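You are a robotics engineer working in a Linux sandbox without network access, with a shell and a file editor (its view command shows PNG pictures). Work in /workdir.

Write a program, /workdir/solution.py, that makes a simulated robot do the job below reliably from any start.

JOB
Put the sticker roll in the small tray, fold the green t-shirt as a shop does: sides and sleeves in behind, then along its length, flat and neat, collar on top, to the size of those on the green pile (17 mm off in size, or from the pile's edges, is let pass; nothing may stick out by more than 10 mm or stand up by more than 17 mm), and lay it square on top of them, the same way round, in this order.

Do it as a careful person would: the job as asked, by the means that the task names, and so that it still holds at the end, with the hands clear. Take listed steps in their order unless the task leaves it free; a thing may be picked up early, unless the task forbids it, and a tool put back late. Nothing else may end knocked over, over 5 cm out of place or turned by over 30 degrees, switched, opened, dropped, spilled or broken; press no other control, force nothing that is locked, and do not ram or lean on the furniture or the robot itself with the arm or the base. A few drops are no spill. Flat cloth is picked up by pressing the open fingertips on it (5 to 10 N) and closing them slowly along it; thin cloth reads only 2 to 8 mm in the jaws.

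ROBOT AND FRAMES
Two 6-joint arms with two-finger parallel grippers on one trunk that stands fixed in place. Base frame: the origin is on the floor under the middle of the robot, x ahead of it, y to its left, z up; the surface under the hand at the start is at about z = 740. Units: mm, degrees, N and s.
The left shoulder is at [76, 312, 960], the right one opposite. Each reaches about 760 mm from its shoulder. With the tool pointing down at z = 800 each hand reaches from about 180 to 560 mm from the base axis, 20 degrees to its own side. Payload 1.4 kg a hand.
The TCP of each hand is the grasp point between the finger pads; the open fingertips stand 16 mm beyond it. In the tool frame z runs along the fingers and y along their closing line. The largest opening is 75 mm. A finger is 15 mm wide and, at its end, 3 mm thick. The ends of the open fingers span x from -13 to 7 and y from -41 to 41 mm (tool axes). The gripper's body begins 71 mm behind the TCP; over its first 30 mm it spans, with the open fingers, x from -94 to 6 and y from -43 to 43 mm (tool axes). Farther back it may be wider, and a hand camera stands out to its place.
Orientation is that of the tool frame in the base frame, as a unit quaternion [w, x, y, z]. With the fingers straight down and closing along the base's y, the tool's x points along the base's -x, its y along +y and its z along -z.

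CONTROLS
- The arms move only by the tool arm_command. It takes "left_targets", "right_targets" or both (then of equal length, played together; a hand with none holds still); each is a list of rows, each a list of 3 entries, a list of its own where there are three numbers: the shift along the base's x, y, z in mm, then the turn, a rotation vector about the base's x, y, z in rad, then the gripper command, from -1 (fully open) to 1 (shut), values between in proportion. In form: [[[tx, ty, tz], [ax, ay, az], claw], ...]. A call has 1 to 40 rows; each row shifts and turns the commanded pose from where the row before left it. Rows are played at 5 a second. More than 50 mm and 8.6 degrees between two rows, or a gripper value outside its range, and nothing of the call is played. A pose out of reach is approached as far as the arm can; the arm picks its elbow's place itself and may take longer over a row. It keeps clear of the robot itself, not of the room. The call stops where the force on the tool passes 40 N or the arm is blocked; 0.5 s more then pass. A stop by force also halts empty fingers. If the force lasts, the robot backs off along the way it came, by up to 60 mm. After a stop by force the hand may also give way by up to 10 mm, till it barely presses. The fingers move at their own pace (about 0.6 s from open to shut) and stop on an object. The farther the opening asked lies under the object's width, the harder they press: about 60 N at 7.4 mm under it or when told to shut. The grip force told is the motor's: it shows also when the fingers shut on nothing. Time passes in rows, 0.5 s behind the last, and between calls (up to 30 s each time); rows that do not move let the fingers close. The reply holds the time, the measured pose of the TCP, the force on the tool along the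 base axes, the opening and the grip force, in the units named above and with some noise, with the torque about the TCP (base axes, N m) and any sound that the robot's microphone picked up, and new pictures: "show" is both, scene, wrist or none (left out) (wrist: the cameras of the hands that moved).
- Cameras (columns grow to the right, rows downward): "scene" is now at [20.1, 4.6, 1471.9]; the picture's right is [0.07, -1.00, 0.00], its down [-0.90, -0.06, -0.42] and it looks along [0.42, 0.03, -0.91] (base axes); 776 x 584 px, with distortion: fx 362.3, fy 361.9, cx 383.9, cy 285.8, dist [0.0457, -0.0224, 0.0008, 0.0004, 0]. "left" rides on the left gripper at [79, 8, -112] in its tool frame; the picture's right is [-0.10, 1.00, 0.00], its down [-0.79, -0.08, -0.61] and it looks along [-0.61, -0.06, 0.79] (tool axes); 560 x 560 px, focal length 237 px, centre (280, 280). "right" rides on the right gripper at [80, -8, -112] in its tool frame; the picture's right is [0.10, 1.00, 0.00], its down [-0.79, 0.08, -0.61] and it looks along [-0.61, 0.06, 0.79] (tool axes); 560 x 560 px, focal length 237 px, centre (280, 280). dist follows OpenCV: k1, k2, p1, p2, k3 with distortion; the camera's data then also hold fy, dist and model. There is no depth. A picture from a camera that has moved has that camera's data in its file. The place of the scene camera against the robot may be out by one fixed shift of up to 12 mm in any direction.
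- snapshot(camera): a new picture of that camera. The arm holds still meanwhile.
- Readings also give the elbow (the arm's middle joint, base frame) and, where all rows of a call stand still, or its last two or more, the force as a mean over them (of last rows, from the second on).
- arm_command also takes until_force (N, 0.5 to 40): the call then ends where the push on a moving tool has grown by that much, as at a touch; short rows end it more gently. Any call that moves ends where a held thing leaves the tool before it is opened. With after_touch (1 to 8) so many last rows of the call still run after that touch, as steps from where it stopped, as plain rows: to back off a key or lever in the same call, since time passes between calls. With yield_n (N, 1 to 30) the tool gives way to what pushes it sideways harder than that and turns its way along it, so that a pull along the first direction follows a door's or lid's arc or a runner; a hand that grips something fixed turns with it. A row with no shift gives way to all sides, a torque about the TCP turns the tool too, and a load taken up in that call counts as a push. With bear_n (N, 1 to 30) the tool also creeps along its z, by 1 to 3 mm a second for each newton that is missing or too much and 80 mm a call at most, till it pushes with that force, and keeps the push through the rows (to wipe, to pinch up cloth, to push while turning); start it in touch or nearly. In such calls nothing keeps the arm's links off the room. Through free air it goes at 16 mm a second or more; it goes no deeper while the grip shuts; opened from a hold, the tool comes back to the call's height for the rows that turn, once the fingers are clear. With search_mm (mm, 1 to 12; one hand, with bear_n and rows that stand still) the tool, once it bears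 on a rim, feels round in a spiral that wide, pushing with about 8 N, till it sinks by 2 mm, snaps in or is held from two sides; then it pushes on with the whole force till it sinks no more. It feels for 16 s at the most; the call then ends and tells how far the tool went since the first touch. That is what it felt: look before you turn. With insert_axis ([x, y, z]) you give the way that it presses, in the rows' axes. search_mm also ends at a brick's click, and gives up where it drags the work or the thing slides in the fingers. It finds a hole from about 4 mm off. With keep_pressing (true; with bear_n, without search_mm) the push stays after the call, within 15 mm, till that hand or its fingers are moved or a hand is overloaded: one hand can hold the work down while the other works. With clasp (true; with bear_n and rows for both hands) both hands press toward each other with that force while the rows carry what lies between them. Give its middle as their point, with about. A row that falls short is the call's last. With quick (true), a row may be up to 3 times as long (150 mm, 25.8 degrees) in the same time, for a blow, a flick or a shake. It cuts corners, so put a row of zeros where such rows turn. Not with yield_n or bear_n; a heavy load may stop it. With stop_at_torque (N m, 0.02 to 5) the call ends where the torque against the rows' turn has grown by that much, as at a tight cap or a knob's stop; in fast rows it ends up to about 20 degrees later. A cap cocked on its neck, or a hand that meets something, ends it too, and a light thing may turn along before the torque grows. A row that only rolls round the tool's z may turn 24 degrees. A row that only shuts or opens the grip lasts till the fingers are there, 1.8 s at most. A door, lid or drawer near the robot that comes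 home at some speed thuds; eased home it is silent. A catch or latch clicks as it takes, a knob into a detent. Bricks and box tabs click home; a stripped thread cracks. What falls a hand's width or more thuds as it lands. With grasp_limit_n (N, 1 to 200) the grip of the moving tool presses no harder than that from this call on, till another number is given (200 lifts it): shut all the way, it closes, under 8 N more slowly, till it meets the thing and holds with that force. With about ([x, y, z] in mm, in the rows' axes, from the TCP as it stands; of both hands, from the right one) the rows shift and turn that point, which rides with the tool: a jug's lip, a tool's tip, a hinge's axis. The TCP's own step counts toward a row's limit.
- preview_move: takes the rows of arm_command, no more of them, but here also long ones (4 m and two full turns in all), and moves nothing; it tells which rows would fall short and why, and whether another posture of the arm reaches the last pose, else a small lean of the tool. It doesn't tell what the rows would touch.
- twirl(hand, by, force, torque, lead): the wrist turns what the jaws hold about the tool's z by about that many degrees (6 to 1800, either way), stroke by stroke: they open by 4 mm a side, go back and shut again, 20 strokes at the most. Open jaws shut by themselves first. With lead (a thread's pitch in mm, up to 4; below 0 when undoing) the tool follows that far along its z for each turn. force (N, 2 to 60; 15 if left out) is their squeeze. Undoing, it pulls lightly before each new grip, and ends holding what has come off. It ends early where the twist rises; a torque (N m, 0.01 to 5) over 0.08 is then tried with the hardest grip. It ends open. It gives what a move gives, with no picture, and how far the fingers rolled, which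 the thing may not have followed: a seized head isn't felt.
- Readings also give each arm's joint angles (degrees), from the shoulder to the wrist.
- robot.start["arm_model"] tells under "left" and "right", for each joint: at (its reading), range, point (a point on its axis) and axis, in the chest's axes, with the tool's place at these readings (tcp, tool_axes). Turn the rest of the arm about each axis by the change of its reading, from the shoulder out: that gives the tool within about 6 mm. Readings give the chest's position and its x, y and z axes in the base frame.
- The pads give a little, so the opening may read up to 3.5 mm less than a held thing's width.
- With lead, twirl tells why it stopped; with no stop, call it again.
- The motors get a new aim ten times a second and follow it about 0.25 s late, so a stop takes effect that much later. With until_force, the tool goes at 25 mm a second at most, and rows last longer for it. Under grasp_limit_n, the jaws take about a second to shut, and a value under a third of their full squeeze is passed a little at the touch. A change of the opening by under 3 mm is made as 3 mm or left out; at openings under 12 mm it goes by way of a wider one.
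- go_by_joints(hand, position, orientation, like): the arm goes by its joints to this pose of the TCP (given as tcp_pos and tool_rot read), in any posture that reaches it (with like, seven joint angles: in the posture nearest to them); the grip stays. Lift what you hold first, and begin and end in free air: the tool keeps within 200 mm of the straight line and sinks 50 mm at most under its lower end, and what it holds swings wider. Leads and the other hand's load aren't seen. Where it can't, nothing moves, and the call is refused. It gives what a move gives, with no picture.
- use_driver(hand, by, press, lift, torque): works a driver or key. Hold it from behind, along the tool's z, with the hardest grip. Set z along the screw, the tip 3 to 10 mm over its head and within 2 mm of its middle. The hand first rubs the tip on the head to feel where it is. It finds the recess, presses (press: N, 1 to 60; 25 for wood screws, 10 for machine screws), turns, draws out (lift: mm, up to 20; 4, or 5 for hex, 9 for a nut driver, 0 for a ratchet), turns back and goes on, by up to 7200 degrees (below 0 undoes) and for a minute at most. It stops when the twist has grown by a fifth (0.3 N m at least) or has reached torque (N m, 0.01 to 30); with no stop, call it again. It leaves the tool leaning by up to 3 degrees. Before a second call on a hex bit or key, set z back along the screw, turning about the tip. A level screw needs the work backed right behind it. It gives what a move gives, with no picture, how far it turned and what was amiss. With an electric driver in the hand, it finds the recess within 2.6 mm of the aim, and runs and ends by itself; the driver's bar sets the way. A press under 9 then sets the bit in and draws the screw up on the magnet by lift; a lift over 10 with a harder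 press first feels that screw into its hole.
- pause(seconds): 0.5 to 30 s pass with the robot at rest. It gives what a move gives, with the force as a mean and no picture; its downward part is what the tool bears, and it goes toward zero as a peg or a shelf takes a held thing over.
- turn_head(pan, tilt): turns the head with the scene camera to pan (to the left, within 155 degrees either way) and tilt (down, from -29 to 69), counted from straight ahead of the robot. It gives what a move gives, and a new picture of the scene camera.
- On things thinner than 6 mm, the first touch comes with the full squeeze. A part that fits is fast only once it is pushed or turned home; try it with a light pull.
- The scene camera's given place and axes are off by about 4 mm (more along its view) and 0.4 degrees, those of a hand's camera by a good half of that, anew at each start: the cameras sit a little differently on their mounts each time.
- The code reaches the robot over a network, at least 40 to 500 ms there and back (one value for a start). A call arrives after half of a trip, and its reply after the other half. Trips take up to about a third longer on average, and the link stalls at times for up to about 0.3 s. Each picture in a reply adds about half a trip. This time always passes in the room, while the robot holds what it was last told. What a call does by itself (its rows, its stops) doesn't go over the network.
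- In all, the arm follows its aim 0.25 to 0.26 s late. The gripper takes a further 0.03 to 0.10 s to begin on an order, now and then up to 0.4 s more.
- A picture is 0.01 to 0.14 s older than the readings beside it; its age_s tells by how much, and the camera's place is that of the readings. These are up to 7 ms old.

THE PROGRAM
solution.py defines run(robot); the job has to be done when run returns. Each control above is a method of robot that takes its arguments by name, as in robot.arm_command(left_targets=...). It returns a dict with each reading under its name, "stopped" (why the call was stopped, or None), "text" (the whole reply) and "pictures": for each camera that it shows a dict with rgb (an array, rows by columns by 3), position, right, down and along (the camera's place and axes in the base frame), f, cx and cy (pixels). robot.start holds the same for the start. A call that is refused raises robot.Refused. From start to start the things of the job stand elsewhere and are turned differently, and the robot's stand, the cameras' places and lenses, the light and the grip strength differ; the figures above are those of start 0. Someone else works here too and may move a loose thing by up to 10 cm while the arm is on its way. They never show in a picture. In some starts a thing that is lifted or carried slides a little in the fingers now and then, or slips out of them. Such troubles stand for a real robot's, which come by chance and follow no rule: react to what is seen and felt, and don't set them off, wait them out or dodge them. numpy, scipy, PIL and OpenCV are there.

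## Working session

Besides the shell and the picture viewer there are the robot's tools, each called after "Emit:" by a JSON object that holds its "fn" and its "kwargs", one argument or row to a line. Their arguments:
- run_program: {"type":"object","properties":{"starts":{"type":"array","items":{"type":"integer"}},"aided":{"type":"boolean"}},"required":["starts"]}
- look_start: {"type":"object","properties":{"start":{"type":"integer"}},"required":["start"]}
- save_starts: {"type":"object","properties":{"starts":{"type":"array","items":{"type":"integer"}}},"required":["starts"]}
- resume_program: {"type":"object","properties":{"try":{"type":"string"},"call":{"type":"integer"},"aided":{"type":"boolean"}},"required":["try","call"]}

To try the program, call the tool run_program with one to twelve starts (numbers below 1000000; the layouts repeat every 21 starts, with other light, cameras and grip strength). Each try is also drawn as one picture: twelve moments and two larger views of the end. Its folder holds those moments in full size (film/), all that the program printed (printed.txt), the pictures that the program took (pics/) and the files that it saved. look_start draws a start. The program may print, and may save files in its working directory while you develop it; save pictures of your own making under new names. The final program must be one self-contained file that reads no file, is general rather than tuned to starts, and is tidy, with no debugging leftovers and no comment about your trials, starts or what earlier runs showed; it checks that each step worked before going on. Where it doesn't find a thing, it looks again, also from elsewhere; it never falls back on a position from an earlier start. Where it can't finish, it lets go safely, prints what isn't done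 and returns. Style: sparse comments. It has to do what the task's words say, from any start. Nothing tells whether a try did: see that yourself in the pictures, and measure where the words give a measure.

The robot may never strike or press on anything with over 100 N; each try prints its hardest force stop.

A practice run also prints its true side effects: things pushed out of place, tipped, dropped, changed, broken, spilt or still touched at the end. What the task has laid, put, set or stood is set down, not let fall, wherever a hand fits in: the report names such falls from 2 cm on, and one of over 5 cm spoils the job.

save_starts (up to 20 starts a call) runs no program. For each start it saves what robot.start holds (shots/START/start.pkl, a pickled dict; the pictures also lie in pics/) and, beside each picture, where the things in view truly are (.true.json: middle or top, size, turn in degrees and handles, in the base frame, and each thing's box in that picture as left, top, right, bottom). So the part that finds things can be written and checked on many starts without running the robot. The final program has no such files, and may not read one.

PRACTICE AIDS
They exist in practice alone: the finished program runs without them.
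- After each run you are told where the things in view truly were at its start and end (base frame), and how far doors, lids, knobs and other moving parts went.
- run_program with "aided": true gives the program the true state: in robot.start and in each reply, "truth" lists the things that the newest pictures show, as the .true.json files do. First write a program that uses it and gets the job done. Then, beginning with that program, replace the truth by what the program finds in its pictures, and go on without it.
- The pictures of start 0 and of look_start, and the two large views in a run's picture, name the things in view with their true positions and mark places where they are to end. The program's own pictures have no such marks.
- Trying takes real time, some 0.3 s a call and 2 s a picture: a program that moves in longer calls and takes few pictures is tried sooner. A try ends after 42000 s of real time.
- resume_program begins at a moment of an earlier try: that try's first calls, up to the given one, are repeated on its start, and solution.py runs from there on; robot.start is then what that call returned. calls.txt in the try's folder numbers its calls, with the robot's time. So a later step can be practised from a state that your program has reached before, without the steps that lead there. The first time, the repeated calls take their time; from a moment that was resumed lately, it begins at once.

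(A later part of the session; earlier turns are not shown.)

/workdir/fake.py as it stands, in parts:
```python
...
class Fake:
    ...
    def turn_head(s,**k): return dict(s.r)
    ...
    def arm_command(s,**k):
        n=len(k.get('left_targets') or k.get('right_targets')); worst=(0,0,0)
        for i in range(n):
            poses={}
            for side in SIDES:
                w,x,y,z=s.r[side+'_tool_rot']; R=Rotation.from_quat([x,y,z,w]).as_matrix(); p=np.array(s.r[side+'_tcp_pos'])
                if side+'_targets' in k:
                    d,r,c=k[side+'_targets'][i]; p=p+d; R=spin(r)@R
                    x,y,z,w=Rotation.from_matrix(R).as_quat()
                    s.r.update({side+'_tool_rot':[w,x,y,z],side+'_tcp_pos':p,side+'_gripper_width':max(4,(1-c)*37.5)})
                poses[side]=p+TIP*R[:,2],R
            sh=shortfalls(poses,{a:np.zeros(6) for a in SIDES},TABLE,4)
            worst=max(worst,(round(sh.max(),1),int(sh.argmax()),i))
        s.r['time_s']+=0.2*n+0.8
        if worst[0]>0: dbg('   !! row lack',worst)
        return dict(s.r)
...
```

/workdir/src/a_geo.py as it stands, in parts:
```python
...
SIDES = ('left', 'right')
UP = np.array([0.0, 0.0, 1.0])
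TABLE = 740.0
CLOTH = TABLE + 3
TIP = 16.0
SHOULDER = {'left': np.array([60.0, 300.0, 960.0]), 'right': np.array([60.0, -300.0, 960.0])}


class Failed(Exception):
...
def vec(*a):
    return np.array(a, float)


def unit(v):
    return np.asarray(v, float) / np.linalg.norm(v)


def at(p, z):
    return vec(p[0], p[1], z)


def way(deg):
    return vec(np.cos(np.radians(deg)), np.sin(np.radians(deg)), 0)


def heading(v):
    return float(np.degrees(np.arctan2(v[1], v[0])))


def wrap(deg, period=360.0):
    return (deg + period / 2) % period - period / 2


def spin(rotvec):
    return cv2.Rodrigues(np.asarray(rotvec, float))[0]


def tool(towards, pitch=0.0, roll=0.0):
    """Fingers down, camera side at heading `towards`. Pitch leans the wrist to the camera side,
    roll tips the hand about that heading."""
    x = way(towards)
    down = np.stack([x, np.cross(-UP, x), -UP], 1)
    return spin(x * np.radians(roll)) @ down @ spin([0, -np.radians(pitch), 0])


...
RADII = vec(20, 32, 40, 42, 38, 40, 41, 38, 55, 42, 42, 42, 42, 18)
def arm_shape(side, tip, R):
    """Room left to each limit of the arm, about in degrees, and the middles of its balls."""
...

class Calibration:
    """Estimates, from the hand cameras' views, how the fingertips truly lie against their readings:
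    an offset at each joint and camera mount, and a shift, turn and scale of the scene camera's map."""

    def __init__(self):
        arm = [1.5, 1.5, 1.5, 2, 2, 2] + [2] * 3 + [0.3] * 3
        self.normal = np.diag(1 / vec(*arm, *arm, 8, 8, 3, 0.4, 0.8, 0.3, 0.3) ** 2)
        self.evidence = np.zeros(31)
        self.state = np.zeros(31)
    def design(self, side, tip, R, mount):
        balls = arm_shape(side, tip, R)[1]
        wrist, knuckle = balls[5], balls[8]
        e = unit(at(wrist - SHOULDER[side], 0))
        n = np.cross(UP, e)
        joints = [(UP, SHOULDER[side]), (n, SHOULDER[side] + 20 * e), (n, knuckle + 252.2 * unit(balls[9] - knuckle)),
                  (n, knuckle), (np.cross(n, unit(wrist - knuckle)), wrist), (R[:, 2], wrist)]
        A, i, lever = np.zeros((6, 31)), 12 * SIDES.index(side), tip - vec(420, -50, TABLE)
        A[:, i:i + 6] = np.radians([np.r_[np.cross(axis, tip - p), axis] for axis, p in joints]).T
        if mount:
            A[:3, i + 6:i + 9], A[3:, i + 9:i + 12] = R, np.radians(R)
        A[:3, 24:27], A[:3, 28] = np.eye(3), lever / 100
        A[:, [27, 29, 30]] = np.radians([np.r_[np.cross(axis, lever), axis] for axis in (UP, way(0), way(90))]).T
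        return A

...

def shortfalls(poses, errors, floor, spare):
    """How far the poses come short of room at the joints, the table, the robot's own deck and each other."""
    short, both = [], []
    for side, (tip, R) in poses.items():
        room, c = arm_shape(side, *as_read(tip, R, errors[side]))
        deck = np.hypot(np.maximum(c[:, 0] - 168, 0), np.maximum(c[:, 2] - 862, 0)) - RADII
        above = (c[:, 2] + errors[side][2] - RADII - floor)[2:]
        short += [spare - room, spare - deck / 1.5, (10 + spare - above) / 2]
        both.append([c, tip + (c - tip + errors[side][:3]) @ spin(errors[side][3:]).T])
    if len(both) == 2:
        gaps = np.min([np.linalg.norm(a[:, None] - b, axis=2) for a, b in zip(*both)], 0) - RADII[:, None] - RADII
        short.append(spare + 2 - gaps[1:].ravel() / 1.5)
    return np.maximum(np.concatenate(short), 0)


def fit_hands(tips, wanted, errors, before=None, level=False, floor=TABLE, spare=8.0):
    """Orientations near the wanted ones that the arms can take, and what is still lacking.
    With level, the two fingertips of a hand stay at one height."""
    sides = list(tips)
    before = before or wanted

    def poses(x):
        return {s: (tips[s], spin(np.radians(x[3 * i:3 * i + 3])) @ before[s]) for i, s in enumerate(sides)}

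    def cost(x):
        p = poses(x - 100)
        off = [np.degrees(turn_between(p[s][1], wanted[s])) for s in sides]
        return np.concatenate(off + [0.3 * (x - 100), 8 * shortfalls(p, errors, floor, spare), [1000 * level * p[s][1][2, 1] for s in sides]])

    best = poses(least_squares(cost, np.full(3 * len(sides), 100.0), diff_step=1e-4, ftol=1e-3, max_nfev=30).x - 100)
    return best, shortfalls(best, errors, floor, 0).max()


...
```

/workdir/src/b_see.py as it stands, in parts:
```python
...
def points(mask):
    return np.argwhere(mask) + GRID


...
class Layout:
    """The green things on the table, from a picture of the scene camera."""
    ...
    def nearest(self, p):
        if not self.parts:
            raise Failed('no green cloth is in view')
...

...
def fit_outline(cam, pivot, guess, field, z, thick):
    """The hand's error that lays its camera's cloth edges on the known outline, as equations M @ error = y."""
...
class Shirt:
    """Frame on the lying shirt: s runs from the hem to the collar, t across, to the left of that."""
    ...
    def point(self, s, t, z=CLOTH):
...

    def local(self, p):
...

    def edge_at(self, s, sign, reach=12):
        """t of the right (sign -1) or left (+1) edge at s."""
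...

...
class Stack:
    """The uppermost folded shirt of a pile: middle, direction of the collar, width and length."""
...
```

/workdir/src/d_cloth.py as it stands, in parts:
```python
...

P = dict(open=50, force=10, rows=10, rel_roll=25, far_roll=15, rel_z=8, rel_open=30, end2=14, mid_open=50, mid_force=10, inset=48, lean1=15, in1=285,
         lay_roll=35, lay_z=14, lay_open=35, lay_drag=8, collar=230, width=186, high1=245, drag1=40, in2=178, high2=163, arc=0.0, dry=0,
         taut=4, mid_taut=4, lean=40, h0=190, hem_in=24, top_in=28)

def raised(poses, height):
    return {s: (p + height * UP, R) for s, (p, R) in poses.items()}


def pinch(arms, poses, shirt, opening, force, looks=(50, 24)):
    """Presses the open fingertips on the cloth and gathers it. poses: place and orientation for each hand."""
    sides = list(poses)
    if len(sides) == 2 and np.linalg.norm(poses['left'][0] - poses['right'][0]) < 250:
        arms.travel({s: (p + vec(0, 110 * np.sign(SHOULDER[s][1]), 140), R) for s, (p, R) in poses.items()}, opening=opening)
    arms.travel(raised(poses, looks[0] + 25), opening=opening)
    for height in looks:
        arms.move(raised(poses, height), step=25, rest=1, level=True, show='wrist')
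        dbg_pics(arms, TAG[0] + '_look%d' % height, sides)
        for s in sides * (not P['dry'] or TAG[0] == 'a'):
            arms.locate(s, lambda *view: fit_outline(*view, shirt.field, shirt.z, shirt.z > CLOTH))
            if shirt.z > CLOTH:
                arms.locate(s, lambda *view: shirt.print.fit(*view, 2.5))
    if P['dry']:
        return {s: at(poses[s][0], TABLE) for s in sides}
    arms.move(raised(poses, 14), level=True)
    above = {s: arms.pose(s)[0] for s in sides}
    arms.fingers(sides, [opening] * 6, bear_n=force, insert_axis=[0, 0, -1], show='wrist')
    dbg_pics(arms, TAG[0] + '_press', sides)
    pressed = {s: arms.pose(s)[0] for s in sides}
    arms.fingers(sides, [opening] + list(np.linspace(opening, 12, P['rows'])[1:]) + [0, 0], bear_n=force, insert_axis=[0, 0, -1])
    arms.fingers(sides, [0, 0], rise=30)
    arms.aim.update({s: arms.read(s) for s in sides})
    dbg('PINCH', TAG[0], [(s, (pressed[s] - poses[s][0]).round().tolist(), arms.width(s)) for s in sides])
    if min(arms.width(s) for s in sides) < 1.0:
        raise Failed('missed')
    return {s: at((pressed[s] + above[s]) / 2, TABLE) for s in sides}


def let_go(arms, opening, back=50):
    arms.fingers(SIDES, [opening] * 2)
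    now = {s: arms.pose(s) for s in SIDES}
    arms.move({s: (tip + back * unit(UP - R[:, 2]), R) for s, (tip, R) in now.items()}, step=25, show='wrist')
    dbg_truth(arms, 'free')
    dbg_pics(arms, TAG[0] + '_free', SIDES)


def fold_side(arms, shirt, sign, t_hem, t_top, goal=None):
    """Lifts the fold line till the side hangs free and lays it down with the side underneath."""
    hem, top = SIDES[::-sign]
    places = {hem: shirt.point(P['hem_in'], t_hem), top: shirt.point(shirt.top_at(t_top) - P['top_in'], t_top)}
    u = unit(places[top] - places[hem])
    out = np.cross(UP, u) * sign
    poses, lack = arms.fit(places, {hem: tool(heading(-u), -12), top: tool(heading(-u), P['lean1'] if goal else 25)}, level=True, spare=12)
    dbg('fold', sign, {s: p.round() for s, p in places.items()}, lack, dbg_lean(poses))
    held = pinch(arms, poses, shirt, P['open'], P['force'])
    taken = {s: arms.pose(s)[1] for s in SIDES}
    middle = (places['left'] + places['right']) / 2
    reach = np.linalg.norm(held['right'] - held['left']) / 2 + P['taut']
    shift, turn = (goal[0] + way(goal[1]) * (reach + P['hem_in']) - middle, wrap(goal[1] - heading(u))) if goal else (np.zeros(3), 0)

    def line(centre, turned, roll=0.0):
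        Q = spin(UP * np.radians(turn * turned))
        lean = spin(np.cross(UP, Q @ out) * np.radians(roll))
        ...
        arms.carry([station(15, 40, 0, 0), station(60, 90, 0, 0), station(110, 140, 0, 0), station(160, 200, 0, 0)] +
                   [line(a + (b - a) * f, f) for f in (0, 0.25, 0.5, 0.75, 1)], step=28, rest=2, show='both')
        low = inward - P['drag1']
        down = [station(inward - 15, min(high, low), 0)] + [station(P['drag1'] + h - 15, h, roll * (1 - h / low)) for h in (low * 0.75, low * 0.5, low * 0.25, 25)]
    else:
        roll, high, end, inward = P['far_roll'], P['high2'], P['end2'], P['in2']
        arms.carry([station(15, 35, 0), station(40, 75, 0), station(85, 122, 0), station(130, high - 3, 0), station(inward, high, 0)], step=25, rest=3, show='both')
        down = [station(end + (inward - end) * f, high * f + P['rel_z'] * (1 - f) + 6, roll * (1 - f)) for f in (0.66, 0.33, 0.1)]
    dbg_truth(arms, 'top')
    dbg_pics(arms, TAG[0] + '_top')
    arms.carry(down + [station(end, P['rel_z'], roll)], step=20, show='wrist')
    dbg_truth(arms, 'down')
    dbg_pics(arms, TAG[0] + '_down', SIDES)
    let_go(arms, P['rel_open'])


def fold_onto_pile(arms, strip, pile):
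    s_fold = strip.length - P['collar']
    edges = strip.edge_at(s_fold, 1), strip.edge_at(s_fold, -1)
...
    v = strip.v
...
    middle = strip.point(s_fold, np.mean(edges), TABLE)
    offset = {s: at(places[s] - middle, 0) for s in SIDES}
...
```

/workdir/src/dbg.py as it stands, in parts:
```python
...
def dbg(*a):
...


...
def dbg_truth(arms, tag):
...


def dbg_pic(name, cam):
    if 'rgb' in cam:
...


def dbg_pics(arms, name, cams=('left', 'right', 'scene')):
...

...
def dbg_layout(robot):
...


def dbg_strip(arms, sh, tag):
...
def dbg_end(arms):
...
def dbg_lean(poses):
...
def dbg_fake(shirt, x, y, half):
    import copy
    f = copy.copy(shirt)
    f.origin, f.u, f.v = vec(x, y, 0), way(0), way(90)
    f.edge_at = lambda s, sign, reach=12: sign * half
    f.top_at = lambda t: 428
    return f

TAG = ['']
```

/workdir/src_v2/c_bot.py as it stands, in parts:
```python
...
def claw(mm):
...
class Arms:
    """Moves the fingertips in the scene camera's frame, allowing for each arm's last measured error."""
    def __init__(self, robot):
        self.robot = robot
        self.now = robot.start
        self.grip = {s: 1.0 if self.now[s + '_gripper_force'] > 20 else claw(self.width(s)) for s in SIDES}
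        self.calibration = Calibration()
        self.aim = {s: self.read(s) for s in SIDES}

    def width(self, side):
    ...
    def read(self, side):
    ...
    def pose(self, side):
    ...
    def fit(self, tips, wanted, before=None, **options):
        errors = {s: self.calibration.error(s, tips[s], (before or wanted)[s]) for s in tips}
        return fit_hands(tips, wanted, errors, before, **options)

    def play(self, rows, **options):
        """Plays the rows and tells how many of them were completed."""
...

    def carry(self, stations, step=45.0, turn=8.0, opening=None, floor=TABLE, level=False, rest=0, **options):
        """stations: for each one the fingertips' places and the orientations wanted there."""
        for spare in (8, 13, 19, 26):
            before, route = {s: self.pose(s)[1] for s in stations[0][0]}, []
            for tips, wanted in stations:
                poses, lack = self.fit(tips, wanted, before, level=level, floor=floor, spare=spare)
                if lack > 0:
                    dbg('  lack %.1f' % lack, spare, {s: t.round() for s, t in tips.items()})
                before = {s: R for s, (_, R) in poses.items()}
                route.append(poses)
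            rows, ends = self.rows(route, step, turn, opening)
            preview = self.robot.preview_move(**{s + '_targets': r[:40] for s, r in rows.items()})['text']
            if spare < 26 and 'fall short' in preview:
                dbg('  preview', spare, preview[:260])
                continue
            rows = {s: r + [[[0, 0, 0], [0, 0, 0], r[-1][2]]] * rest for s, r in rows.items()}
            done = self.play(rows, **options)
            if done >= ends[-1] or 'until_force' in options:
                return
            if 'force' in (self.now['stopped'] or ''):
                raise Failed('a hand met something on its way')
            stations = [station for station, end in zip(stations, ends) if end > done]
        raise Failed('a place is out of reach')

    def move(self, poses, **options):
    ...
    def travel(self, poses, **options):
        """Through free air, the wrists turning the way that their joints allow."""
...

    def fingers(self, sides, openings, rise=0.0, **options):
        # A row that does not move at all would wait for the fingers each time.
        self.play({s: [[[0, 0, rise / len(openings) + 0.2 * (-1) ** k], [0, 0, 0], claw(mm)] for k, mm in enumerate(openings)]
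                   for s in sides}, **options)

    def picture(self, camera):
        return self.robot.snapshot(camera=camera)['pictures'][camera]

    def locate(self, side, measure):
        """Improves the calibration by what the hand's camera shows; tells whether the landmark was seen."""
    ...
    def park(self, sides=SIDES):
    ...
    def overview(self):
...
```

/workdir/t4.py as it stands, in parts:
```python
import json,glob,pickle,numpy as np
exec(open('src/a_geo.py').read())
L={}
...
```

View /workdir/pics/m.png

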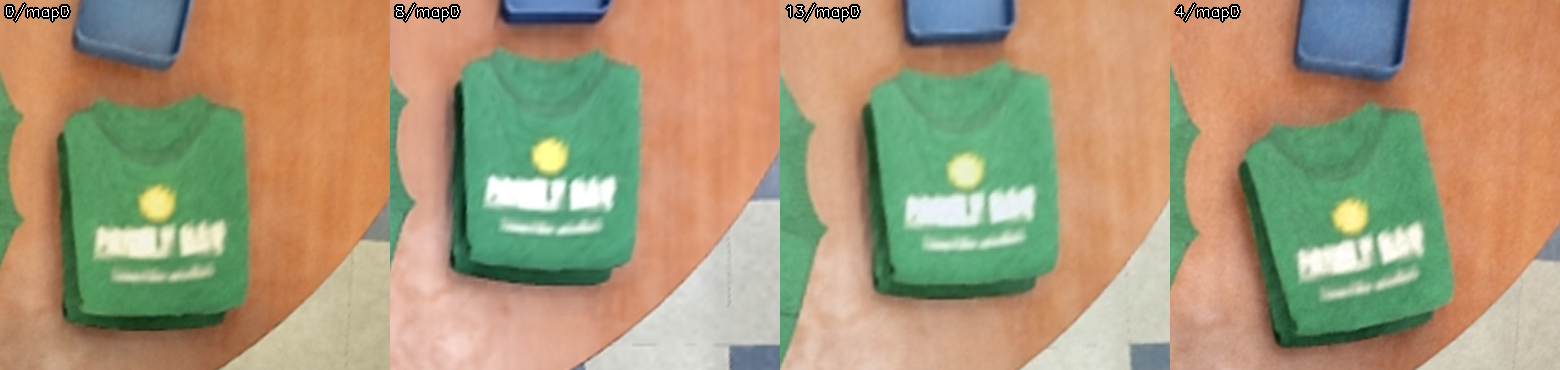

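```bash
cd /workdir && python3 - <<'E'
p='src/a_geo.py'; s=open(p).read()
a=s.index('class Calibration'); 
s=s[:a]+'''def joint_motions(side, tip, R):
    """Shift and turn of the fingertips for one radian of each joint."""
    balls = arm_shape(side, tip, R)[1]
    wrist, knuckle = balls[5], balls[8]
    e = unit(at(wrist - SHOULDER[side], 0))
    n = np.cross(UP, e)
    joints = [(UP, SHOULDER[side]), (n, SHOULDER[side] + 20 * e), (n, knuckle + 252.2 * unit(balls[9] - knuckle)),
              (n, knuckle), (np.cross(n, unit(wrist - knuckle)), wrist), (R[:, 2], wrist)]
    return np.array([np.r_[np.cross(axis, tip - p), axis] for axis, p in joints]).T


def give(side, tip, R, force):
    """Shift and turn by which the soft joints give way when the fingertips press down with this force."""
    J = joint_motions(side, tip, R)
    torque = J[2] * force / 1000
    return J @ (np.repeat([0.011, 0.06], 3) * np.sign(torque) * np.maximum(np.abs(torque) - 0.3, 0))


'''+s[a:]
a=s.index("        balls = arm_shape(side, tip, R)[1]\n        wrist, knuckle"); b=s.index("        A, i, lever")
s=s[:a]+s[b:]
s=s.replace("np.radians([np.r_[np.cross(axis, tip - p), axis] for axis, p in joints]).T","np.radians(joint_motions(side, tip, R))")
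s=s.replace('''def shortfalls(poses, errors, floor, spare):
    """How far the poses come short of room at the joints, the table, the robot's own deck and each other."""''','''def shortfalls(poses, errors, blocks, spare):
    """How far the poses come short of room at the joints, the table, the blocks on it, the robot's own deck and each other."""''')
s=s.replace("RADII - floor)[2:]","RADII - TABLE)[2:]")
s=s.replace("""        both.append([c, tip + (c - tip + errors[side][:3]) @ spin(errors[side][3:]).T])
""","""        true = tip + (c - tip + errors[side][:3]) @ spin(errors[side][3:]).T
        both.append([c, true])
        for top, u, length, width in blocks:
            d = true[2:] - top
            outside = np.maximum([np.abs(d @ u) - length / 2, np.abs(d @ np.cross(UP, u)) - width / 2, d[:, 2]], 0)
            short.append(spare + 2 - (np.linalg.norm(outside, axis=0) - RADII[2:]) / 1.5)
""")
s=s.replace("def fit_hands(tips, wanted, errors, before=None, level=False, floor=TABLE, spare=8.0):","def fit_hands(tips, wanted, errors, blocks, before=None, level=False, spare=8.0):")
s=s.replace("errors, floor, spare), [1000","errors, blocks, spare), [1000").replace("shortfalls(best, errors, floor, 0)","shortfalls(best, errors, blocks, 0)")
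open(p,'w').write(s)

p='src/c_bot.py'; s=open(p).read()
s=s.replace("        self.calibration = Calibration()\n","        self.calibration = Calibration()\n        self.blocks = {}\n")
s=s.replace("fit_hands(tips, wanted, errors, before,","fit_hands(tips, wanted, errors, self.blocks.values(), before,")
s=s.replace("floor=TABLE, level=False, rest=0","level=False, rest=0").replace("level=level, floor=floor, ","level=level, ")
a=s.index("    def fingers("); b=s.index("    def picture(")
s=s[:a]+'''    def nudge(self, motions, openings, **options):
        """Moves the command of each hand by a shift of its fingertips and a turn, in one row for each opening."""
        rows = {}
        for s, m in motions.items():
            m = np.r_[m, 0, 0, 0][:6] / len(openings)
            shift = m[:3] - TIP * np.cross(m[3:], self.read(s)[1][:, 2])
            rows[s] = [[shift.tolist(), m[3:].tolist(), claw(mm)] for mm in openings]
        self.play(rows, **options)

    def fingers(self, sides, openings, **options):
        self.nudge({s: np.zeros(3) for s in sides}, openings, **options)

'''+s[b:]
open(p,'w').write(s)

p='src/d_cloth.py'; s=open(p).read()
a=s.index("P = dict"); b=s.index("def raised")
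s=s[:a]+'''P = dict(open=46, force=10, rows=8, rel_roll=25, far_roll=15, rel_z=8, rel_open=30, over2=0, mid_open=70, mid_force=13, inset=48, lean1=15, in1=280,
         lay_roll=35, lay_z=14, lay_open=35, lay_drag=8, collar=230, width=186, high1=345, drag1=25, in2=180, high2=160, dry=0,
         taut=4, mid_taut=4, lean=36, h0=0, hem_in=24, top_in=28, hem_low=0, tuft=0.45)


'''+s[b:]
a=s.index("def pinch"); b=s.index("def let_go")
s=s[:a]+'''def pinch(arms, poses, shirt, opening, force, gather=np.zeros(3), looks=(50, 24)):
    """Presses the open fingertips on the cloth and gathers it; the finger that stands toward `gather` stays in its place."""
    if np.linalg.norm(poses['left'][0] - poses['right'][0]) < 250:
        arms.travel({s: (p + vec(0, 110 * np.sign(SHOULDER[s][1]), 140), R) for s, (p, R) in poses.items()}, opening=opening)
    arms.travel(raised(poses, looks[0] + 25), opening=opening)
    for height in looks:
        arms.move(raised(poses, height), step=25, rest=1, level=True, show='wrist')
        for s in SIDES * (not P['dry'] or TAG[0] == 'a'):
            arms.locate(s, lambda *view: fit_outline(*view, shirt.field, shirt.z, shirt.z > CLOTH))
            if shirt.z > CLOTH:
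                arms.locate(s, lambda *view: shirt.print.fit(*view, 2.5))
    arms.move(raised(poses, 12), level=True)
    above = {s: arms.pose(s) for s in SIDES}
    bent = {s: give(s, *above[s], force + 1) for s in SIDES}
    arms.nudge({s: at(poses[s][0], TABLE) - above[s][0] for s in SIDES}, [opening] * 2)
    arms.nudge({s: -bent[s] for s in SIDES}, [opening] * 3, show='wrist')
    dbg_pics(arms, TAG[0] + '_press', SIDES)
    pressed = {s: arms.pose(s)[0] for s in SIDES}
    arms.nudge({s: gather * (opening / 2 - 2) + 0.01 * UP for s in SIDES}, [*np.linspace(opening, 12, P['rows'])[1:], 0], bear_n=force, insert_axis=[0, 0, -1])
    closed = {s: arms.pose(s)[0] for s in SIDES}
    arms.nudge({s: bent[s] + np.r_[8 * gather + 22 * UP, 0, 0, 0] for s in SIDES}, [0] * 4)
    arms.aim.update({s: arms.read(s) for s in SIDES})
    dbg('PINCH', TAG[0], [(s, (pressed[s] - poses[s][0]).round().tolist(), (closed[s] - poses[s][0] - gather * (opening / 2 - 2)).round().tolist(), arms.width(s)) for s in SIDES])
    if min(arms.width(s) for s in SIDES) < 1.0:
        raise Failed('missed')
    return {s: at(closed[s], TABLE) for s in SIDES}


'''+s[b:]
a=s.index("    held = pinch(arms, poses, shirt"); b=s.index("    dbg_truth(arms, 'top')")
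s=s[:a]+'''    held = pinch(arms, poses, shirt, P['open'], P['force'], -out)
    taken = {s: poses[s][1] for s in SIDES}
    middle = (places['left'] + places['right']) / 2
    reach = np.linalg.norm(places['right'] - places['left']) / 2 + P['taut']
    shift, turn = (goal[0] + way(goal[1]) * (reach + P['hem_in']) - middle, wrap(goal[1] - heading(u))) if goal else (np.zeros(3), 0)

    def line(centre, turned, roll=0.0, dip=0.0):
        Q = spin(UP * np.radians(turn * turned))
        lean = spin(np.cross(UP, Q @ out) * np.radians(roll))
        return {hem: centre - Q @ u * reach - dip * UP, top: centre + Q @ u * reach}, {s: lean @ Q @ taken[s] for s in SIDES}

    def centre(inward, height, moved=1.0):
        return at(middle + shift * moved - spin(UP * np.radians(turn * moved)) @ out * inward, TABLE + height)

    def station(inward, height, roll, moved=1.0, dip=0.0):
        return line(centre(inward, height, moved), moved, roll, dip)

    end = P['open'] / 2 - 2
    if goal:
        roll, high, inward = P['rel_roll'], P['high1'], P['in1'] + end
        a, b = centre(200, high, 0), centre(inward, high)
        arms.carry([station(70, 90, 0, 0), station(115, 140, 0, 0), station(160, 200, 0, 0)] +
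                   [line(a + (b - a) * f, f) for f in (0, 0.25, 0.5, 0.75, 1)], step=32, rest=1, show='both')
        low = P['in1'] - P['drag1']
        down = [station(inward - 15, low, 0)] + [station(end + P['drag1'] + h - 15, h, roll * (1 - h / low)) for h in (low * 0.75, low * 0.5)]
        down += [station(end + 95, 65, roll), station(end + 45, 22, roll)]
    else:
        roll, high, inward = P['far_roll'], P['high2'], P['in2']
        end -= P['over2']
        arms.carry([station(65, 75, 0), station(105, 120, 0), station(150, high - 8, 0), station(inward, high, 0)], step=25, rest=2, show='both')
        down = [station(end + (inward - end) * f, high * f + P['rel_z'] * (1 - f), roll, dip=P['hem_low'] * d) for f, d in ((0.7, 0.7), (0.4, 1), (0.15, 0.45))]
'''+s[b:]
a=s.index("def fold_onto_pile")
s=s[:a]+'''def push_pile(arms, pile, shift):
    """Slides the pile sideways with two fingertips at its lowest shirt."""
    across = pile.v * np.sign(shift @ pile.v)
    along = unit(shift)
    R = tool(heading(across), -14)
    touch = at(pile.middle - along * (PILE_WIDTH / 2 + 5) / (along @ across), TABLE + 8)
    start = touch - 28 * across
    arms.travel({'right': (start + 140 * UP, R)}, opening=75, rest=1, show='wrist')
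    arms.locate('right', lambda *view: pile.print.fit(*view, 2.5))
    arms.carry([({'right': start + h * UP}, {'right': R}) for h in (40, 0)], step=25, level=True)
    arms.carry([({'right': p}, {'right': R}) for p in (touch, touch + shift / 2, touch + shift)], step=12, level=True, show='wrist')
    dbg_pics(arms, 'push%d' % (across[1] > 0), ['right'])
    arms.carry([({'right': start + shift + h * UP}, {'right': R}) for h in (0, 140)], step=30)


def pile_shift(pile, strip):
    """The push that brings the pile within easy reach of the left hand and leaves it clear of the shirt."""
    along = way(heading(pile.v) + np.clip(wrap(heading(vec(400, -255, 0) - pile.middle) - heading(pile.v)), -25, 25))
    for far in range(0, 400, 5):
        middle = pile.middle + far * along
        gap = min(-strip.half - strip.local(middle + pile.v * PILE_WIDTH / 2 + pile.u * k * PILE_LENGTH / 2)[1] for k in (-1, 1))
        if gap < 30 or np.linalg.norm((middle + 122 * pile.u + 48 * pile.v - SHOULDER['left'])[:2]) < 690:
            break
    return far * along


def fold_onto_pile(arms, strip, pile):
    s_fold = strip.length - P['collar']
    edges = strip.edge_at(s_fold, 1), strip.edge_at(s_fold, -1)
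    places = {'left': strip.point(s_fold, edges[0] - P['inset']), 'right': strip.point(s_fold, edges[1] + P['inset'])}
    v = strip.v
    poses, lack = arms.fit(places, {'left': tool(heading(v), P['lean']), 'right': tool(heading(-v), P['lean'])}, level=True, spare=9)
    dbg('length fold', {s: p.round() for s, p in places.items()}, lack, dbg_lean(poses))
    middle = strip.point(s_fold, np.mean(edges), TABLE)
    offset = {s: at(places[s] - middle, 0) for s in SIDES}
    turn = wrap(heading(pile.u) - heading(strip.u))
    tuft = P['mid_open'] * P['tuft']
    hang = P['collar'] - tuft - 4
    top = pile.middle[2] + 4
    end = at(pile.middle - pile.u * (117 - tuft), top)

    def station(centre, turned, roll=0.0):
        Q = spin(UP * np.radians(turn * turned))
        lean = spin(-Q @ v * np.radians(roll))
        return {s: centre + Q @ (offset[s] + P['mid_taut'] * unit(offset[s])) for s in SIDES}, {s: lean @ Q @ poses[s][1] for s in SIDES}

    roll = P['lay_roll']
    low = end + UP * P['lay_z']
    tips, wanted = station(low + 110 * UP + 30 * pile.u, 1, roll / 2)
    arms.travel({s: (tips[s] + vec(0, 60 * np.sign(SHOULDER[s][1]), 10), wanted[s]) for s in SIDES}, opening=70)
    arms.carry([(tips, wanted)], rest=1, show='wrist')
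    for s in SIDES:
        arms.locate(s, lambda *view: pile.print.fit(*view, 1.5))
    arms.carry([station(low + 45 * UP + 20 * pile.u, 1, roll)], rest=1, show='wrist')
    for s in SIDES:
        arms.locate(s, lambda *view: pile.print.fit(*view, 1.5))
    arms.carry([(tips, wanted)])
    arms.move({s: (tips[s] + vec(0, 90 * np.sign(SHOULDER[s][1]), 10), arms.pose(s)[1]) for s in SIDES})

    pinch(arms, poses, strip, P['mid_open'], P['mid_force'], looks=(90, 45))
    high = at(middle, top + hang + 8)
    far = at(pile.middle + pile.u * (114 + P['lay_drag']), high[2])
    arms.carry([station(middle + 45 * UP, 0), station(middle + 140 * UP, 0), station(high, 0)], step=24, show='both')
    dbg_truth(arms, 'hang')
    dbg_pics(arms, TAG[0] + '_hang')
    arms.carry([station(high + (far - high) * f, f, roll * f) for f in (0.25, 0.5, 0.75, 1)], step=22, turn=6, rest=2, show='both')
    dbg_truth(arms, 'over')
    dbg_pics(arms, TAG[0] + '_over')

    far = at(far, top + hang - 12 + P['h0'])

    def lay(f):
        return station(far + (low - far) * f, 1, roll)

    arms.carry([lay(0), lay(0.15), lay(0.3), lay(0.5)], step=20, show='both')
    dbg_truth(arms, 'half')
    dbg_pics(arms, TAG[0] + '_half')
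    arms.carry([lay(0.7), lay(0.85), lay(1)], step=20, show='both')
    dbg_truth(arms, 'down')
    dbg_pics(arms, TAG[0] + '_down')
    let_go(arms, P['lay_open'])
'''
open(p,'w').write(s)
s=open('src/a_geo.py').read().replace("TIP = 16.0\n","TIP = 16.0\nPILE_LENGTH, PILE_WIDTH = 229.0, 189.0\n"); open('src/a_geo.py','w').write(s)
s=open('fake.py').read().replace("for a in SIDES},TABLE,4)","for a in SIDES},[],4)"); open('fake.py','w').write(s)
s=open('src/dbg.py').read()
s=s.replace("vec(x, y, 0), way(0), way(90)","vec(x, y, 0), way(8), way(98)\n    f.half = half")
s+='''

def dbg_sides(arms, pile):
    m = pile.middle
    arms.travel({'right': (at(m - 150 * pile.v, 900), tool(heading(-pile.v), 30))}, opening=75)
    arms.move({'right': (at(m - 150 * pile.v, 790), tool(heading(-pile.v), 45))}, show='wrist', rest=1)
    dbg_pics(arms, 'side', ['right'])
    arms.park(['right'])
    arms.travel({'left': (at(m + 170 * pile.v - 60 * pile.u, 900), tool(heading(pile.v) + 20, 30))}, opening=75)
    arms.move({'left': (at(m + 160 * pile.v - 60 * pile.u, 790), tool(heading(pile.v) + 20, 45))}, show='wrist', rest=1)
    dbg_pics(arms, 'side', ['left'])
    arms.park(['left'])
'''
open('src/dbg.py','w').write(s)
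s=open('sum.py').read()
s=s.replace("r'\\.0|size.*|corners.* own'","r'\\.0|size.*|corners '")
open('sum.py','w').write(s)
E
cat > src/x1.py <<'E'


def run(robot):
    k = dbg_layout(robot)
    i = [0, 1, 2, 3, 4, 5, 6, 7, 8, 9, 17, 13].index(k)
    V = dict(open=(34, 46)[i % 2], force=(10, 13)[i // 6], taut=(2, 6)[i // 2 % 2], over2=(0, 6, 12)[i % 3], hem_low=(0, 35)[i // 3 % 2],
             inset=(42, 50)[i // 2 % 2], mid_open=(60, 74)[i % 2], mid_force=(12, 16, 20)[i // 4])
    P.update(V)
    dbg('PARAM', k, V)
    arms = Arms(robot)
    try:
        arms.park()
        arms.now = robot.turn_head(pan=0, tilt=60)
        cam = arms.now['pictures']['scene']
        dbg_pic('map0', cam)
        layout = Layout(cam)
        shirt = Shirt(layout, layout.parts[0])
        pile = Stack(cam, points(layout.parts[1]).mean(0), 778)
        arms.blocks['pile'] = at(pile.middle, 782), pile.u, PILE_LENGTH, PILE_WIDTH
        dbg('pile', pile.middle, heading(pile.u), pile.width, pile.length)
        half = P['width'] / 2 + 2
        TAG[0] = 'a'
        centre = vec(450, 0, CLOTH)
        fold_side(arms, shirt, -1, -half, -half, (vec(232, -35, CLOTH) - half * way(98), 8))
        cam = arms.overview()
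        dbg_pic('map1', cam)
        layout = Layout(cam)
        one = Shirt(layout, layout.nearest(centre), way(8)) if not P['dry'] else dbg_fake(shirt, 228, -4, 126)
        dbg_strip(arms, one, 'one')
        TAG[0] = 'b'
        fold_side(arms, one, 1, one.edge_at(40, -1) + 2 * half, one.edge_at(370, -1) + 2 * half - 6)
        cam = arms.overview()
        dbg_pic('map2', cam)
        layout = Layout(cam, CLOTH + 5)
        strip = Shirt(layout, layout.nearest(centre), one.u) if not P['dry'] else dbg_fake(shirt, 232, -35, 95)
        dbg_strip(arms, strip, 'strip')
        TAG[0] = 'c'
        shift = pile_shift(pile, strip)
        home = pile.middle
        if np.linalg.norm(shift) > 10:
            del arms.blocks['pile']
            push_pile(arms, pile, shift)
            cam = arms.overview()
            dbg_pic('map2b', cam)
            if P['dry']:
                pile.middle = pile.middle + shift
            else:
                pile = Stack(cam, home + shift, 778)
            arms.blocks['pile'] = at(pile.middle, 782), pile.u, PILE_LENGTH, PILE_WIDTH
            dbg('PUSH', shift.round(), (pile.middle - home).round(), heading(pile.u))
        fold_onto_pile(arms, strip, pile)
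        dbg_pic('map3', arms.overview())
        dbg_end(arms)
        del arms.blocks['pile']
        dbg_sides(arms, pile)
        if np.linalg.norm(home - pile.middle) > 10:
            pile.print.fit = lambda *a: None
            push_pile(arms, pile, home - pile.middle)
            dbg_pic('map4', arms.overview())
    except Failed as e:
        print('failed', TAG, e)
E
./mk.sh x1.py && python3 fake.py 1 | sed -E 's/F\[[^]]*\] //g; s/ w[0-9]+ / /; s/, /,/g' | cut -c1-170;  for k in 0 3 7 8; do echo == $k; python3 fake.py $k | sed -E 's/F\[[^]]*\] //g; s/ w[0-9]+ / /; s/, /,/g' | grep  "^fold\|^length\|PUSH\|^  lack" | cut -c1-170; done
```

```text
PARAM 1 {'open': 46,'force': 10,'taut': 2,'over2': 6,'hem_low': 0,'inset': 42,'mid_open': 74,'mid_force': 12}
 t1.2 n2 L [317,191,937] w75.0 R [352,-267,936] w75.0 [('l',180,0,0),('r',-180,0,0)]  
 t3.6 n8 L [230,520,930] w75.0 R [230,-520,930] w75.0 [('l',-170,0,0),('r',170,0,0)]  
pile [ 418.93352173 -366.53159658  778.        ] 6.803202165191603 170.79614627783656 216.04702690524908
fold -1 {'left': array([319.,199.,743.]),'right': array([ 344.,-176., 743.])} 0.0 [('l',94,-12,0),('r',96,14,0)]
 t7.2 n14 L [319,199,818] w46.0 R [344,-176,818] w46.0 [('l',95,-12,0),('r',97,13,0)]  
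 t8.6 n3 L [319,199,793] w46.0 R [344,-176,793] w46.0 [('l',94,-12,0),('r',96,14,0)]  
 t10.0 n3 L [319,199,767] w46.0 R [344,-176,767] w46.0 [('l',94,-12,0),('r',96,14,0)]  
 t11.0 n1 L [319,199,755] w46.0 R [344,-176,755] w46.0 [('l',94,-12,0),('r',96,14,0)]  
 t12.2 n2 L [319,199,740] w46.0 R [344,-176,740] w46.0 [('l',94,-12,0),('r',96,14,0)]  
 t13.6 n3 L [312,198,729] w46.0 R [331,-182,728] w46.0 [('l',94,-12,-2),('r',97,14,-3)]  
 t16.0 n8 L [333,200,729] w4.0 R [352,-180,728] w4.0 [('l',94,-12,-2),('r',97,14,-3)]  
 t17.6 n4 L [348,201,762] w4.0 R [373,-174,762] w4.0 [('l',94,-12,0),('r',96,14,0)]  
PINCH a [('left',[-6.0,-1.0,-14.0],[-6.0,-1.0,-14.0],4),('right',[-13.0,-6.0,-15.0],[-13.0,-6.0,-15.0],4)]
 t24.6 n31 L [227,172,1085] w4.0 R [603,225,1085] w4.0 [('l',-169,17,-20),('r',125,58,32)]  
 t30.6 n26 L [266,-105,748] w4.0 R [642,-52,748] w4.0 [('l',-160,-15,6),('r',174,25,33)]  
 t31.8 n2 L [266,-105,748] w30.0 R [642,-52,748] w30.0 [('l',-160,-15,6),('r',174,25,33)]  
 t33.2 n3 L [273,-105,797] w30.0 R [632,-67,794] w30.0 [('l',-160,-15,5),('r',174,25,34)]  
 t34.6 n3 L [273,-105,880] w30.0 R [594,-83,880] w30.0 [('l',-159,-14,0),('r',174,25,34)]  
 t38.6 n16 L [230,520,930] w30.0 R [230,-520,930] w30.0 [('l',-170,0,0),('r',171,0,0)]  
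STRIP one at [451,27] 8 [[-126,126],[-126,126],[-126,126],[-126,126],[-126,126]] spot [193,-126] len 448 
fold 1 {'right': array([243., 63.,743.]),'left': array([616.,109.,743.])} 0.0 [('r',-174,-13,0),('l',-174,28,0)]
 t42.2 n14 R [243,63,818] w46.0 L [616,109,818] w46.0 [('r',-174,-12,2),('l',-174,29,-3)]  
 t43.6 n3 R [243,63,793] w46.0 L [616,109,793] w46.0 [('r',-175,-13,0),('l',-175,29,0)]  
 t45.0 n3 R [243,63,767] w46.0 L [616,109,767] w46.0 [('r',-174,-13,0),('l',-174,28,0)]  
 t46.0 n1 R [243,63,755] w46.0 L [616,109,755] w46.0 [('r',-174,-13,0),('l',-174,28,0)]  
 t47.2 n2 L [616,109,740] w46.0 R [243,63,740] w46.0 [('l',-174,28,0),('r',-174,-13,0)]  
   !! row lack (np.float64(1.6),20,2)
 t48.6 n3 L [587,120,690] w46.0 R [241,54,718] w46.0 [('l',-175,21,3),('r',-175,-13,-2)]  
   !! row lack (np.float64(1.6),20,7)
 t51.0 n8 L [589,100,690] w4.0 R [244,33,718] w4.0 [('l',-175,21,3),('r',-175,-13,-2)]  
   !! row lack (np.float64(2.9),0,3)
 t52.6 n4 L [620,80,762] w4.0 R [246,34,762] w4.0 [('l',-174,28,0),('r',-174,-13,0)]  
PINCH b [('left',[-29.0,11.0,-53.0],[-29.0,11.0,-53.0],4),('right',[-2.0,-9.0,-25.0],[-2.0,-9.0,-25.0],4)]
   !! row lack (np.float64(0.2),0,0)
 t56.0 n13 R [263,-116,900] w4.0 L [640,-69,900] w4.0 [('r',-174,-13,0),('l',-163,50,-16)]  
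 t59.4 n13 R [243,48,748] w4.0 L [620,94,748] w4.0 [('r',-178,-12,-15),('l',-166,27,-15)]  
 t60.6 n2 L [620,94,748] w30.0 R [243,48,748] w30.0 [('l',-166,27,-15),('r',-178,-12,-15)]  
 t62.0 n3 L [607,99,796] w30.0 R [248,54,797] w30.0 [('l',-166,27,-17),('r',-178,-11,-12)]  
 t63.4 n3 L [569,113,880] w30.0 R [248,54,880] w30.0 [('l',-166,27,-17),('r',-178,-7,-5)]  
 t67.0 n14 L [230,520,930] w30.0 R [230,-520,930] w30.0 [('l',-170,0,0),('r',170,0,0)]  
STRIP strip at [455,-4] 8 [[-95,95],[-95,95],[-95,95],[-95,95],[-95,95]] spot [193,-94] len 448 
 t70.2 n12 R [439,-493,888] w75.0 [('r',98,-11,4)]  
 t72.4 n7 R [439,-493,748] w75.0 [('r',97,-14,0)]  
 t75.4 n11 R [420,-371,748] w75.0 [('r',97,-14,0)]  
 t77.4 n6 R [423,-399,888] w75.0 [('r',97,-14,0)]  
 t80.6 n12 L [230,520,930] w30.0 R [230,-520,930] w75.0 [('l',-170,0,0),('r',169,0,0)]  
PUSH [-16.  94.   0.] [-16.  94.   0.] 6.803202165191603
length fold {'left': array([440., 48.,743.]),'right': array([455.,-57.,743.])} 0.0 [('l',98,36,0),('r',-82,29,0)]
 t85.2 n19 L [343,-163,916] w70.0 R [356,-396,916] w70.0 [('l',85,34,17),('r',-90,22,-14)]  
 t86.6 n3 L [343,-223,906] w70.0 R [356,-336,906] w70.0 [('l',85,34,17),('r',-80,25,-16)]  
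 t88.2 n4 L [333,-224,841] w70.0 R [347,-337,841] w70.0 [('l',74,30,34),('r',-76,23,-32)]  
 t89.4 n2 L [343,-223,906] w70.0 R [356,-336,906] w70.0 [('l',84,34,19),('r',-80,25,-18)]  
 t90.8 n3 L [343,-133,916] w70.0 R [356,-426,916] w70.0 [('l',84,34,19),('r',-94,20,-15)]  
 t93.2 n8 L [440,158,883] w74.0 R [455,-167,883] w74.0 [('l',98,36,0),('r',-82,29,0)]  
 t94.8 n4 L [440,48,858] w74.0 R [455,-57,858] w74.0 [('l',98,36,0),('r',-82,29,0)]  
 t96.2 n3 L [440,48,833] w74.0 R [455,-57,833] w74.0 [('l',98,36,0),('r',-82,29,0)]  
 t97.6 n3 L [440,48,788] w74.0 R [455,-57,788] w74.0 [('l',98,36,0),('r',-82,29,0)]  
 t98.6 n1 L [440,48,755] w74.0 R [455,-57,755] w74.0 [('l',98,36,0),('r',-82,29,0)]  
 t99.8 n2 L [440,48,740] w74.0 R [455,-57,740] w74.0 [('l',98,36,0),('r',-82,29,0)]  
   !! row lack (np.float64(0.1),31,2)
 t101.2 n3 L [412,67,702] w74.0 R [434,-71,705] w74.0 [('l',102,31,-5),('r',-85,26,5)]  
   !! row lack (np.float64(0.1),31,7)
 t103.6 n8 L [412,67,702] w4.0 R [434,-71,705] w4.0 [('l',102,31,-5),('r',-85,26,5)]  
 t105.2 n4 L [440,48,762] w4.0 R [455,-57,762] w4.0 [('l',98,36,0),('r',-82,29,0)]  
PINCH c [('left',[-28.0,19.0,-41.0],[-28.0,19.0,-41.0],4),('right',[-21.0,-14.0,-38.0],[-21.0,-14.0,-38.0],4)]
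 t108.0 n10 L [440,52,983] w4.0 R [456,-61,983] w4.0 [('l',98,36,0),('r',-82,30,-2)]  
 t112.0 n16 L [517,-202,983] w4.0 R [531,-315,983] w4.0 [('l',69,33,39),('r',-66,24,-34)]  
 t114.6 n9 L [415,-214,879] w4.0 R [429,-327,879] w4.0 [('l',74,29,35),('r',-69,23,-35)]  
 t116.8 n7 L [313,-226,796] w4.0 R [327,-339,796] w4.0 [('l',73,30,35),('r',-78,22,-33)]  
 t118.0 n2 L [313,-226,796] w35.0 R [327,-339,796] w35.0 [('l',73,30,35),('r',-78,22,-33)]  
 t119.4 n3 L [299,-211,841] w35.0 R [313,-351,843] w35.0 [('l',73,30,35),('r',-82,21,-32)]  
 t120.4 n1 L [299,-211,880] w35.0 R [313,-351,880] w35.0 [('l',73,30,35),('r',-82,21,-32)]  
 t121.8 n3 L [299,-121,880] w35.0 R [313,-441,880] w35.0 [('l',73,30,35),('r',-98,18,-30)]  
 t126.4 n19 L [230,520,930] w35.0 R [230,-520,930] w35.0 [('l',-171,0,0),('r',171,0,0)]  
END no truth
 t130.2 n15 R [421,-422,900] w75.0 [('r',-94,24,1)]  
 t131.8 n4 R [421,-422,790] w75.0 [('r',-101,34,5)]  
 t133.2 n3 R [383,-409,880] w75.0 [('r',-102,33,5)]  
 t136.6 n13 R [230,-520,930] w75.0 [('r',173,1,1)]  
 t140.8 n17 L [323,-111,900] w75.0 [('l',117,30,0)]  
 t142.4 n4 L [325,-121,790] w75.0 [('l',117,44,0)]  
 t143.6 n2 L [325,-121,880] w75.0 [('l',117,44,0)]  
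 t148.0 n18 L [230,520,930] w75.0 [('l',-171,0,0)]  
 t152.0 n16 R [383,-147,888] w75.0 [('r',-85,-14,0)]  
 t154.2 n7 R [383,-147,748] w75.0 [('r',-83,-14,0)]  
 t157.2 n11 R [402,-268,748] w75.0 [('r',-83,-14,0)]  
 t159.2 n6 R [399,-241,888] w75.0 [('r',-83,-14,0)]  
 t163.0 n15 L [230,520,930] w75.0 R [230,-520,930] w75.0 [('l',-170,0,0),('r',173,0,0)]  

== 0
fold -1 {'left': array([353.,265.,743.]),'right': array([ 356.,-110., 743.])} 0.0 [('l',90,-12,0),('r',102,9,0)]
fold 1 {'right': array([243., 63.,743.]),'left': array([616.,109.,743.])} 0.0 [('r',-174,-13,0),('l',-174,28,0)]
PUSH [ 3. 20.  0.] [ 3. 20.  0.] 2.6758291008900774
length fold {'left': array([440., 48.,743.]),'right': array([455.,-57.,743.])} 0.0 [('l',98,36,0),('r',-82,29,0)]
== 3
fold -1 {'left': array([294.,278.,743.]),'right': array([336.,-93.,743.])} 0.0 [('l',96,-12,0),('r',107,9,0)]
fold 1 {'right': array([243., 63.,743.]),'left': array([616.,109.,743.])} 0.0 [('r',-174,-13,0),('l',-174,28,0)]
length fold {'left': array([440., 40.,743.]),'right': array([453.,-49.,743.])} 0.0 [('l',98,42,0),('r',-82,29,0)]
== 7
fold -1 {'left': array([297.,308.,743.]),'right': array([352.,-63.,743.])} 0.0 [('l',98,-12,0),('r',109,9,0)]
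fold 1 {'right': array([243., 63.,743.]),'left': array([616.,109.,743.])} 0.0 [('r',-174,-13,0),('l',-174,28,0)]
length fold {'left': array([441., 40.,743.]),'right': array([453.,-49.,743.])} 0.0 [('l',98,42,0),('r',-82,29,0)]
== 8
fold -1 {'left': array([342.,259.,743.]),'right': array([ 371.,-115., 743.])} 0.0 [('l',94,-12,0),('r',102,11,0)]
fold 1 {'right': array([243., 63.,743.]),'left': array([616.,109.,743.])} 0.0 [('r',-174,-13,0),('l',-174,28,0)]
PUSH [-21.  46.   0.] [-21.  46.   0.] -0.7013764700451884
length fold {'left': array([440., 48.,743.]),'right': array([455.,-57.,743.])} 0.0 [('l',98,36,0),('r',-82,29,0)]
```

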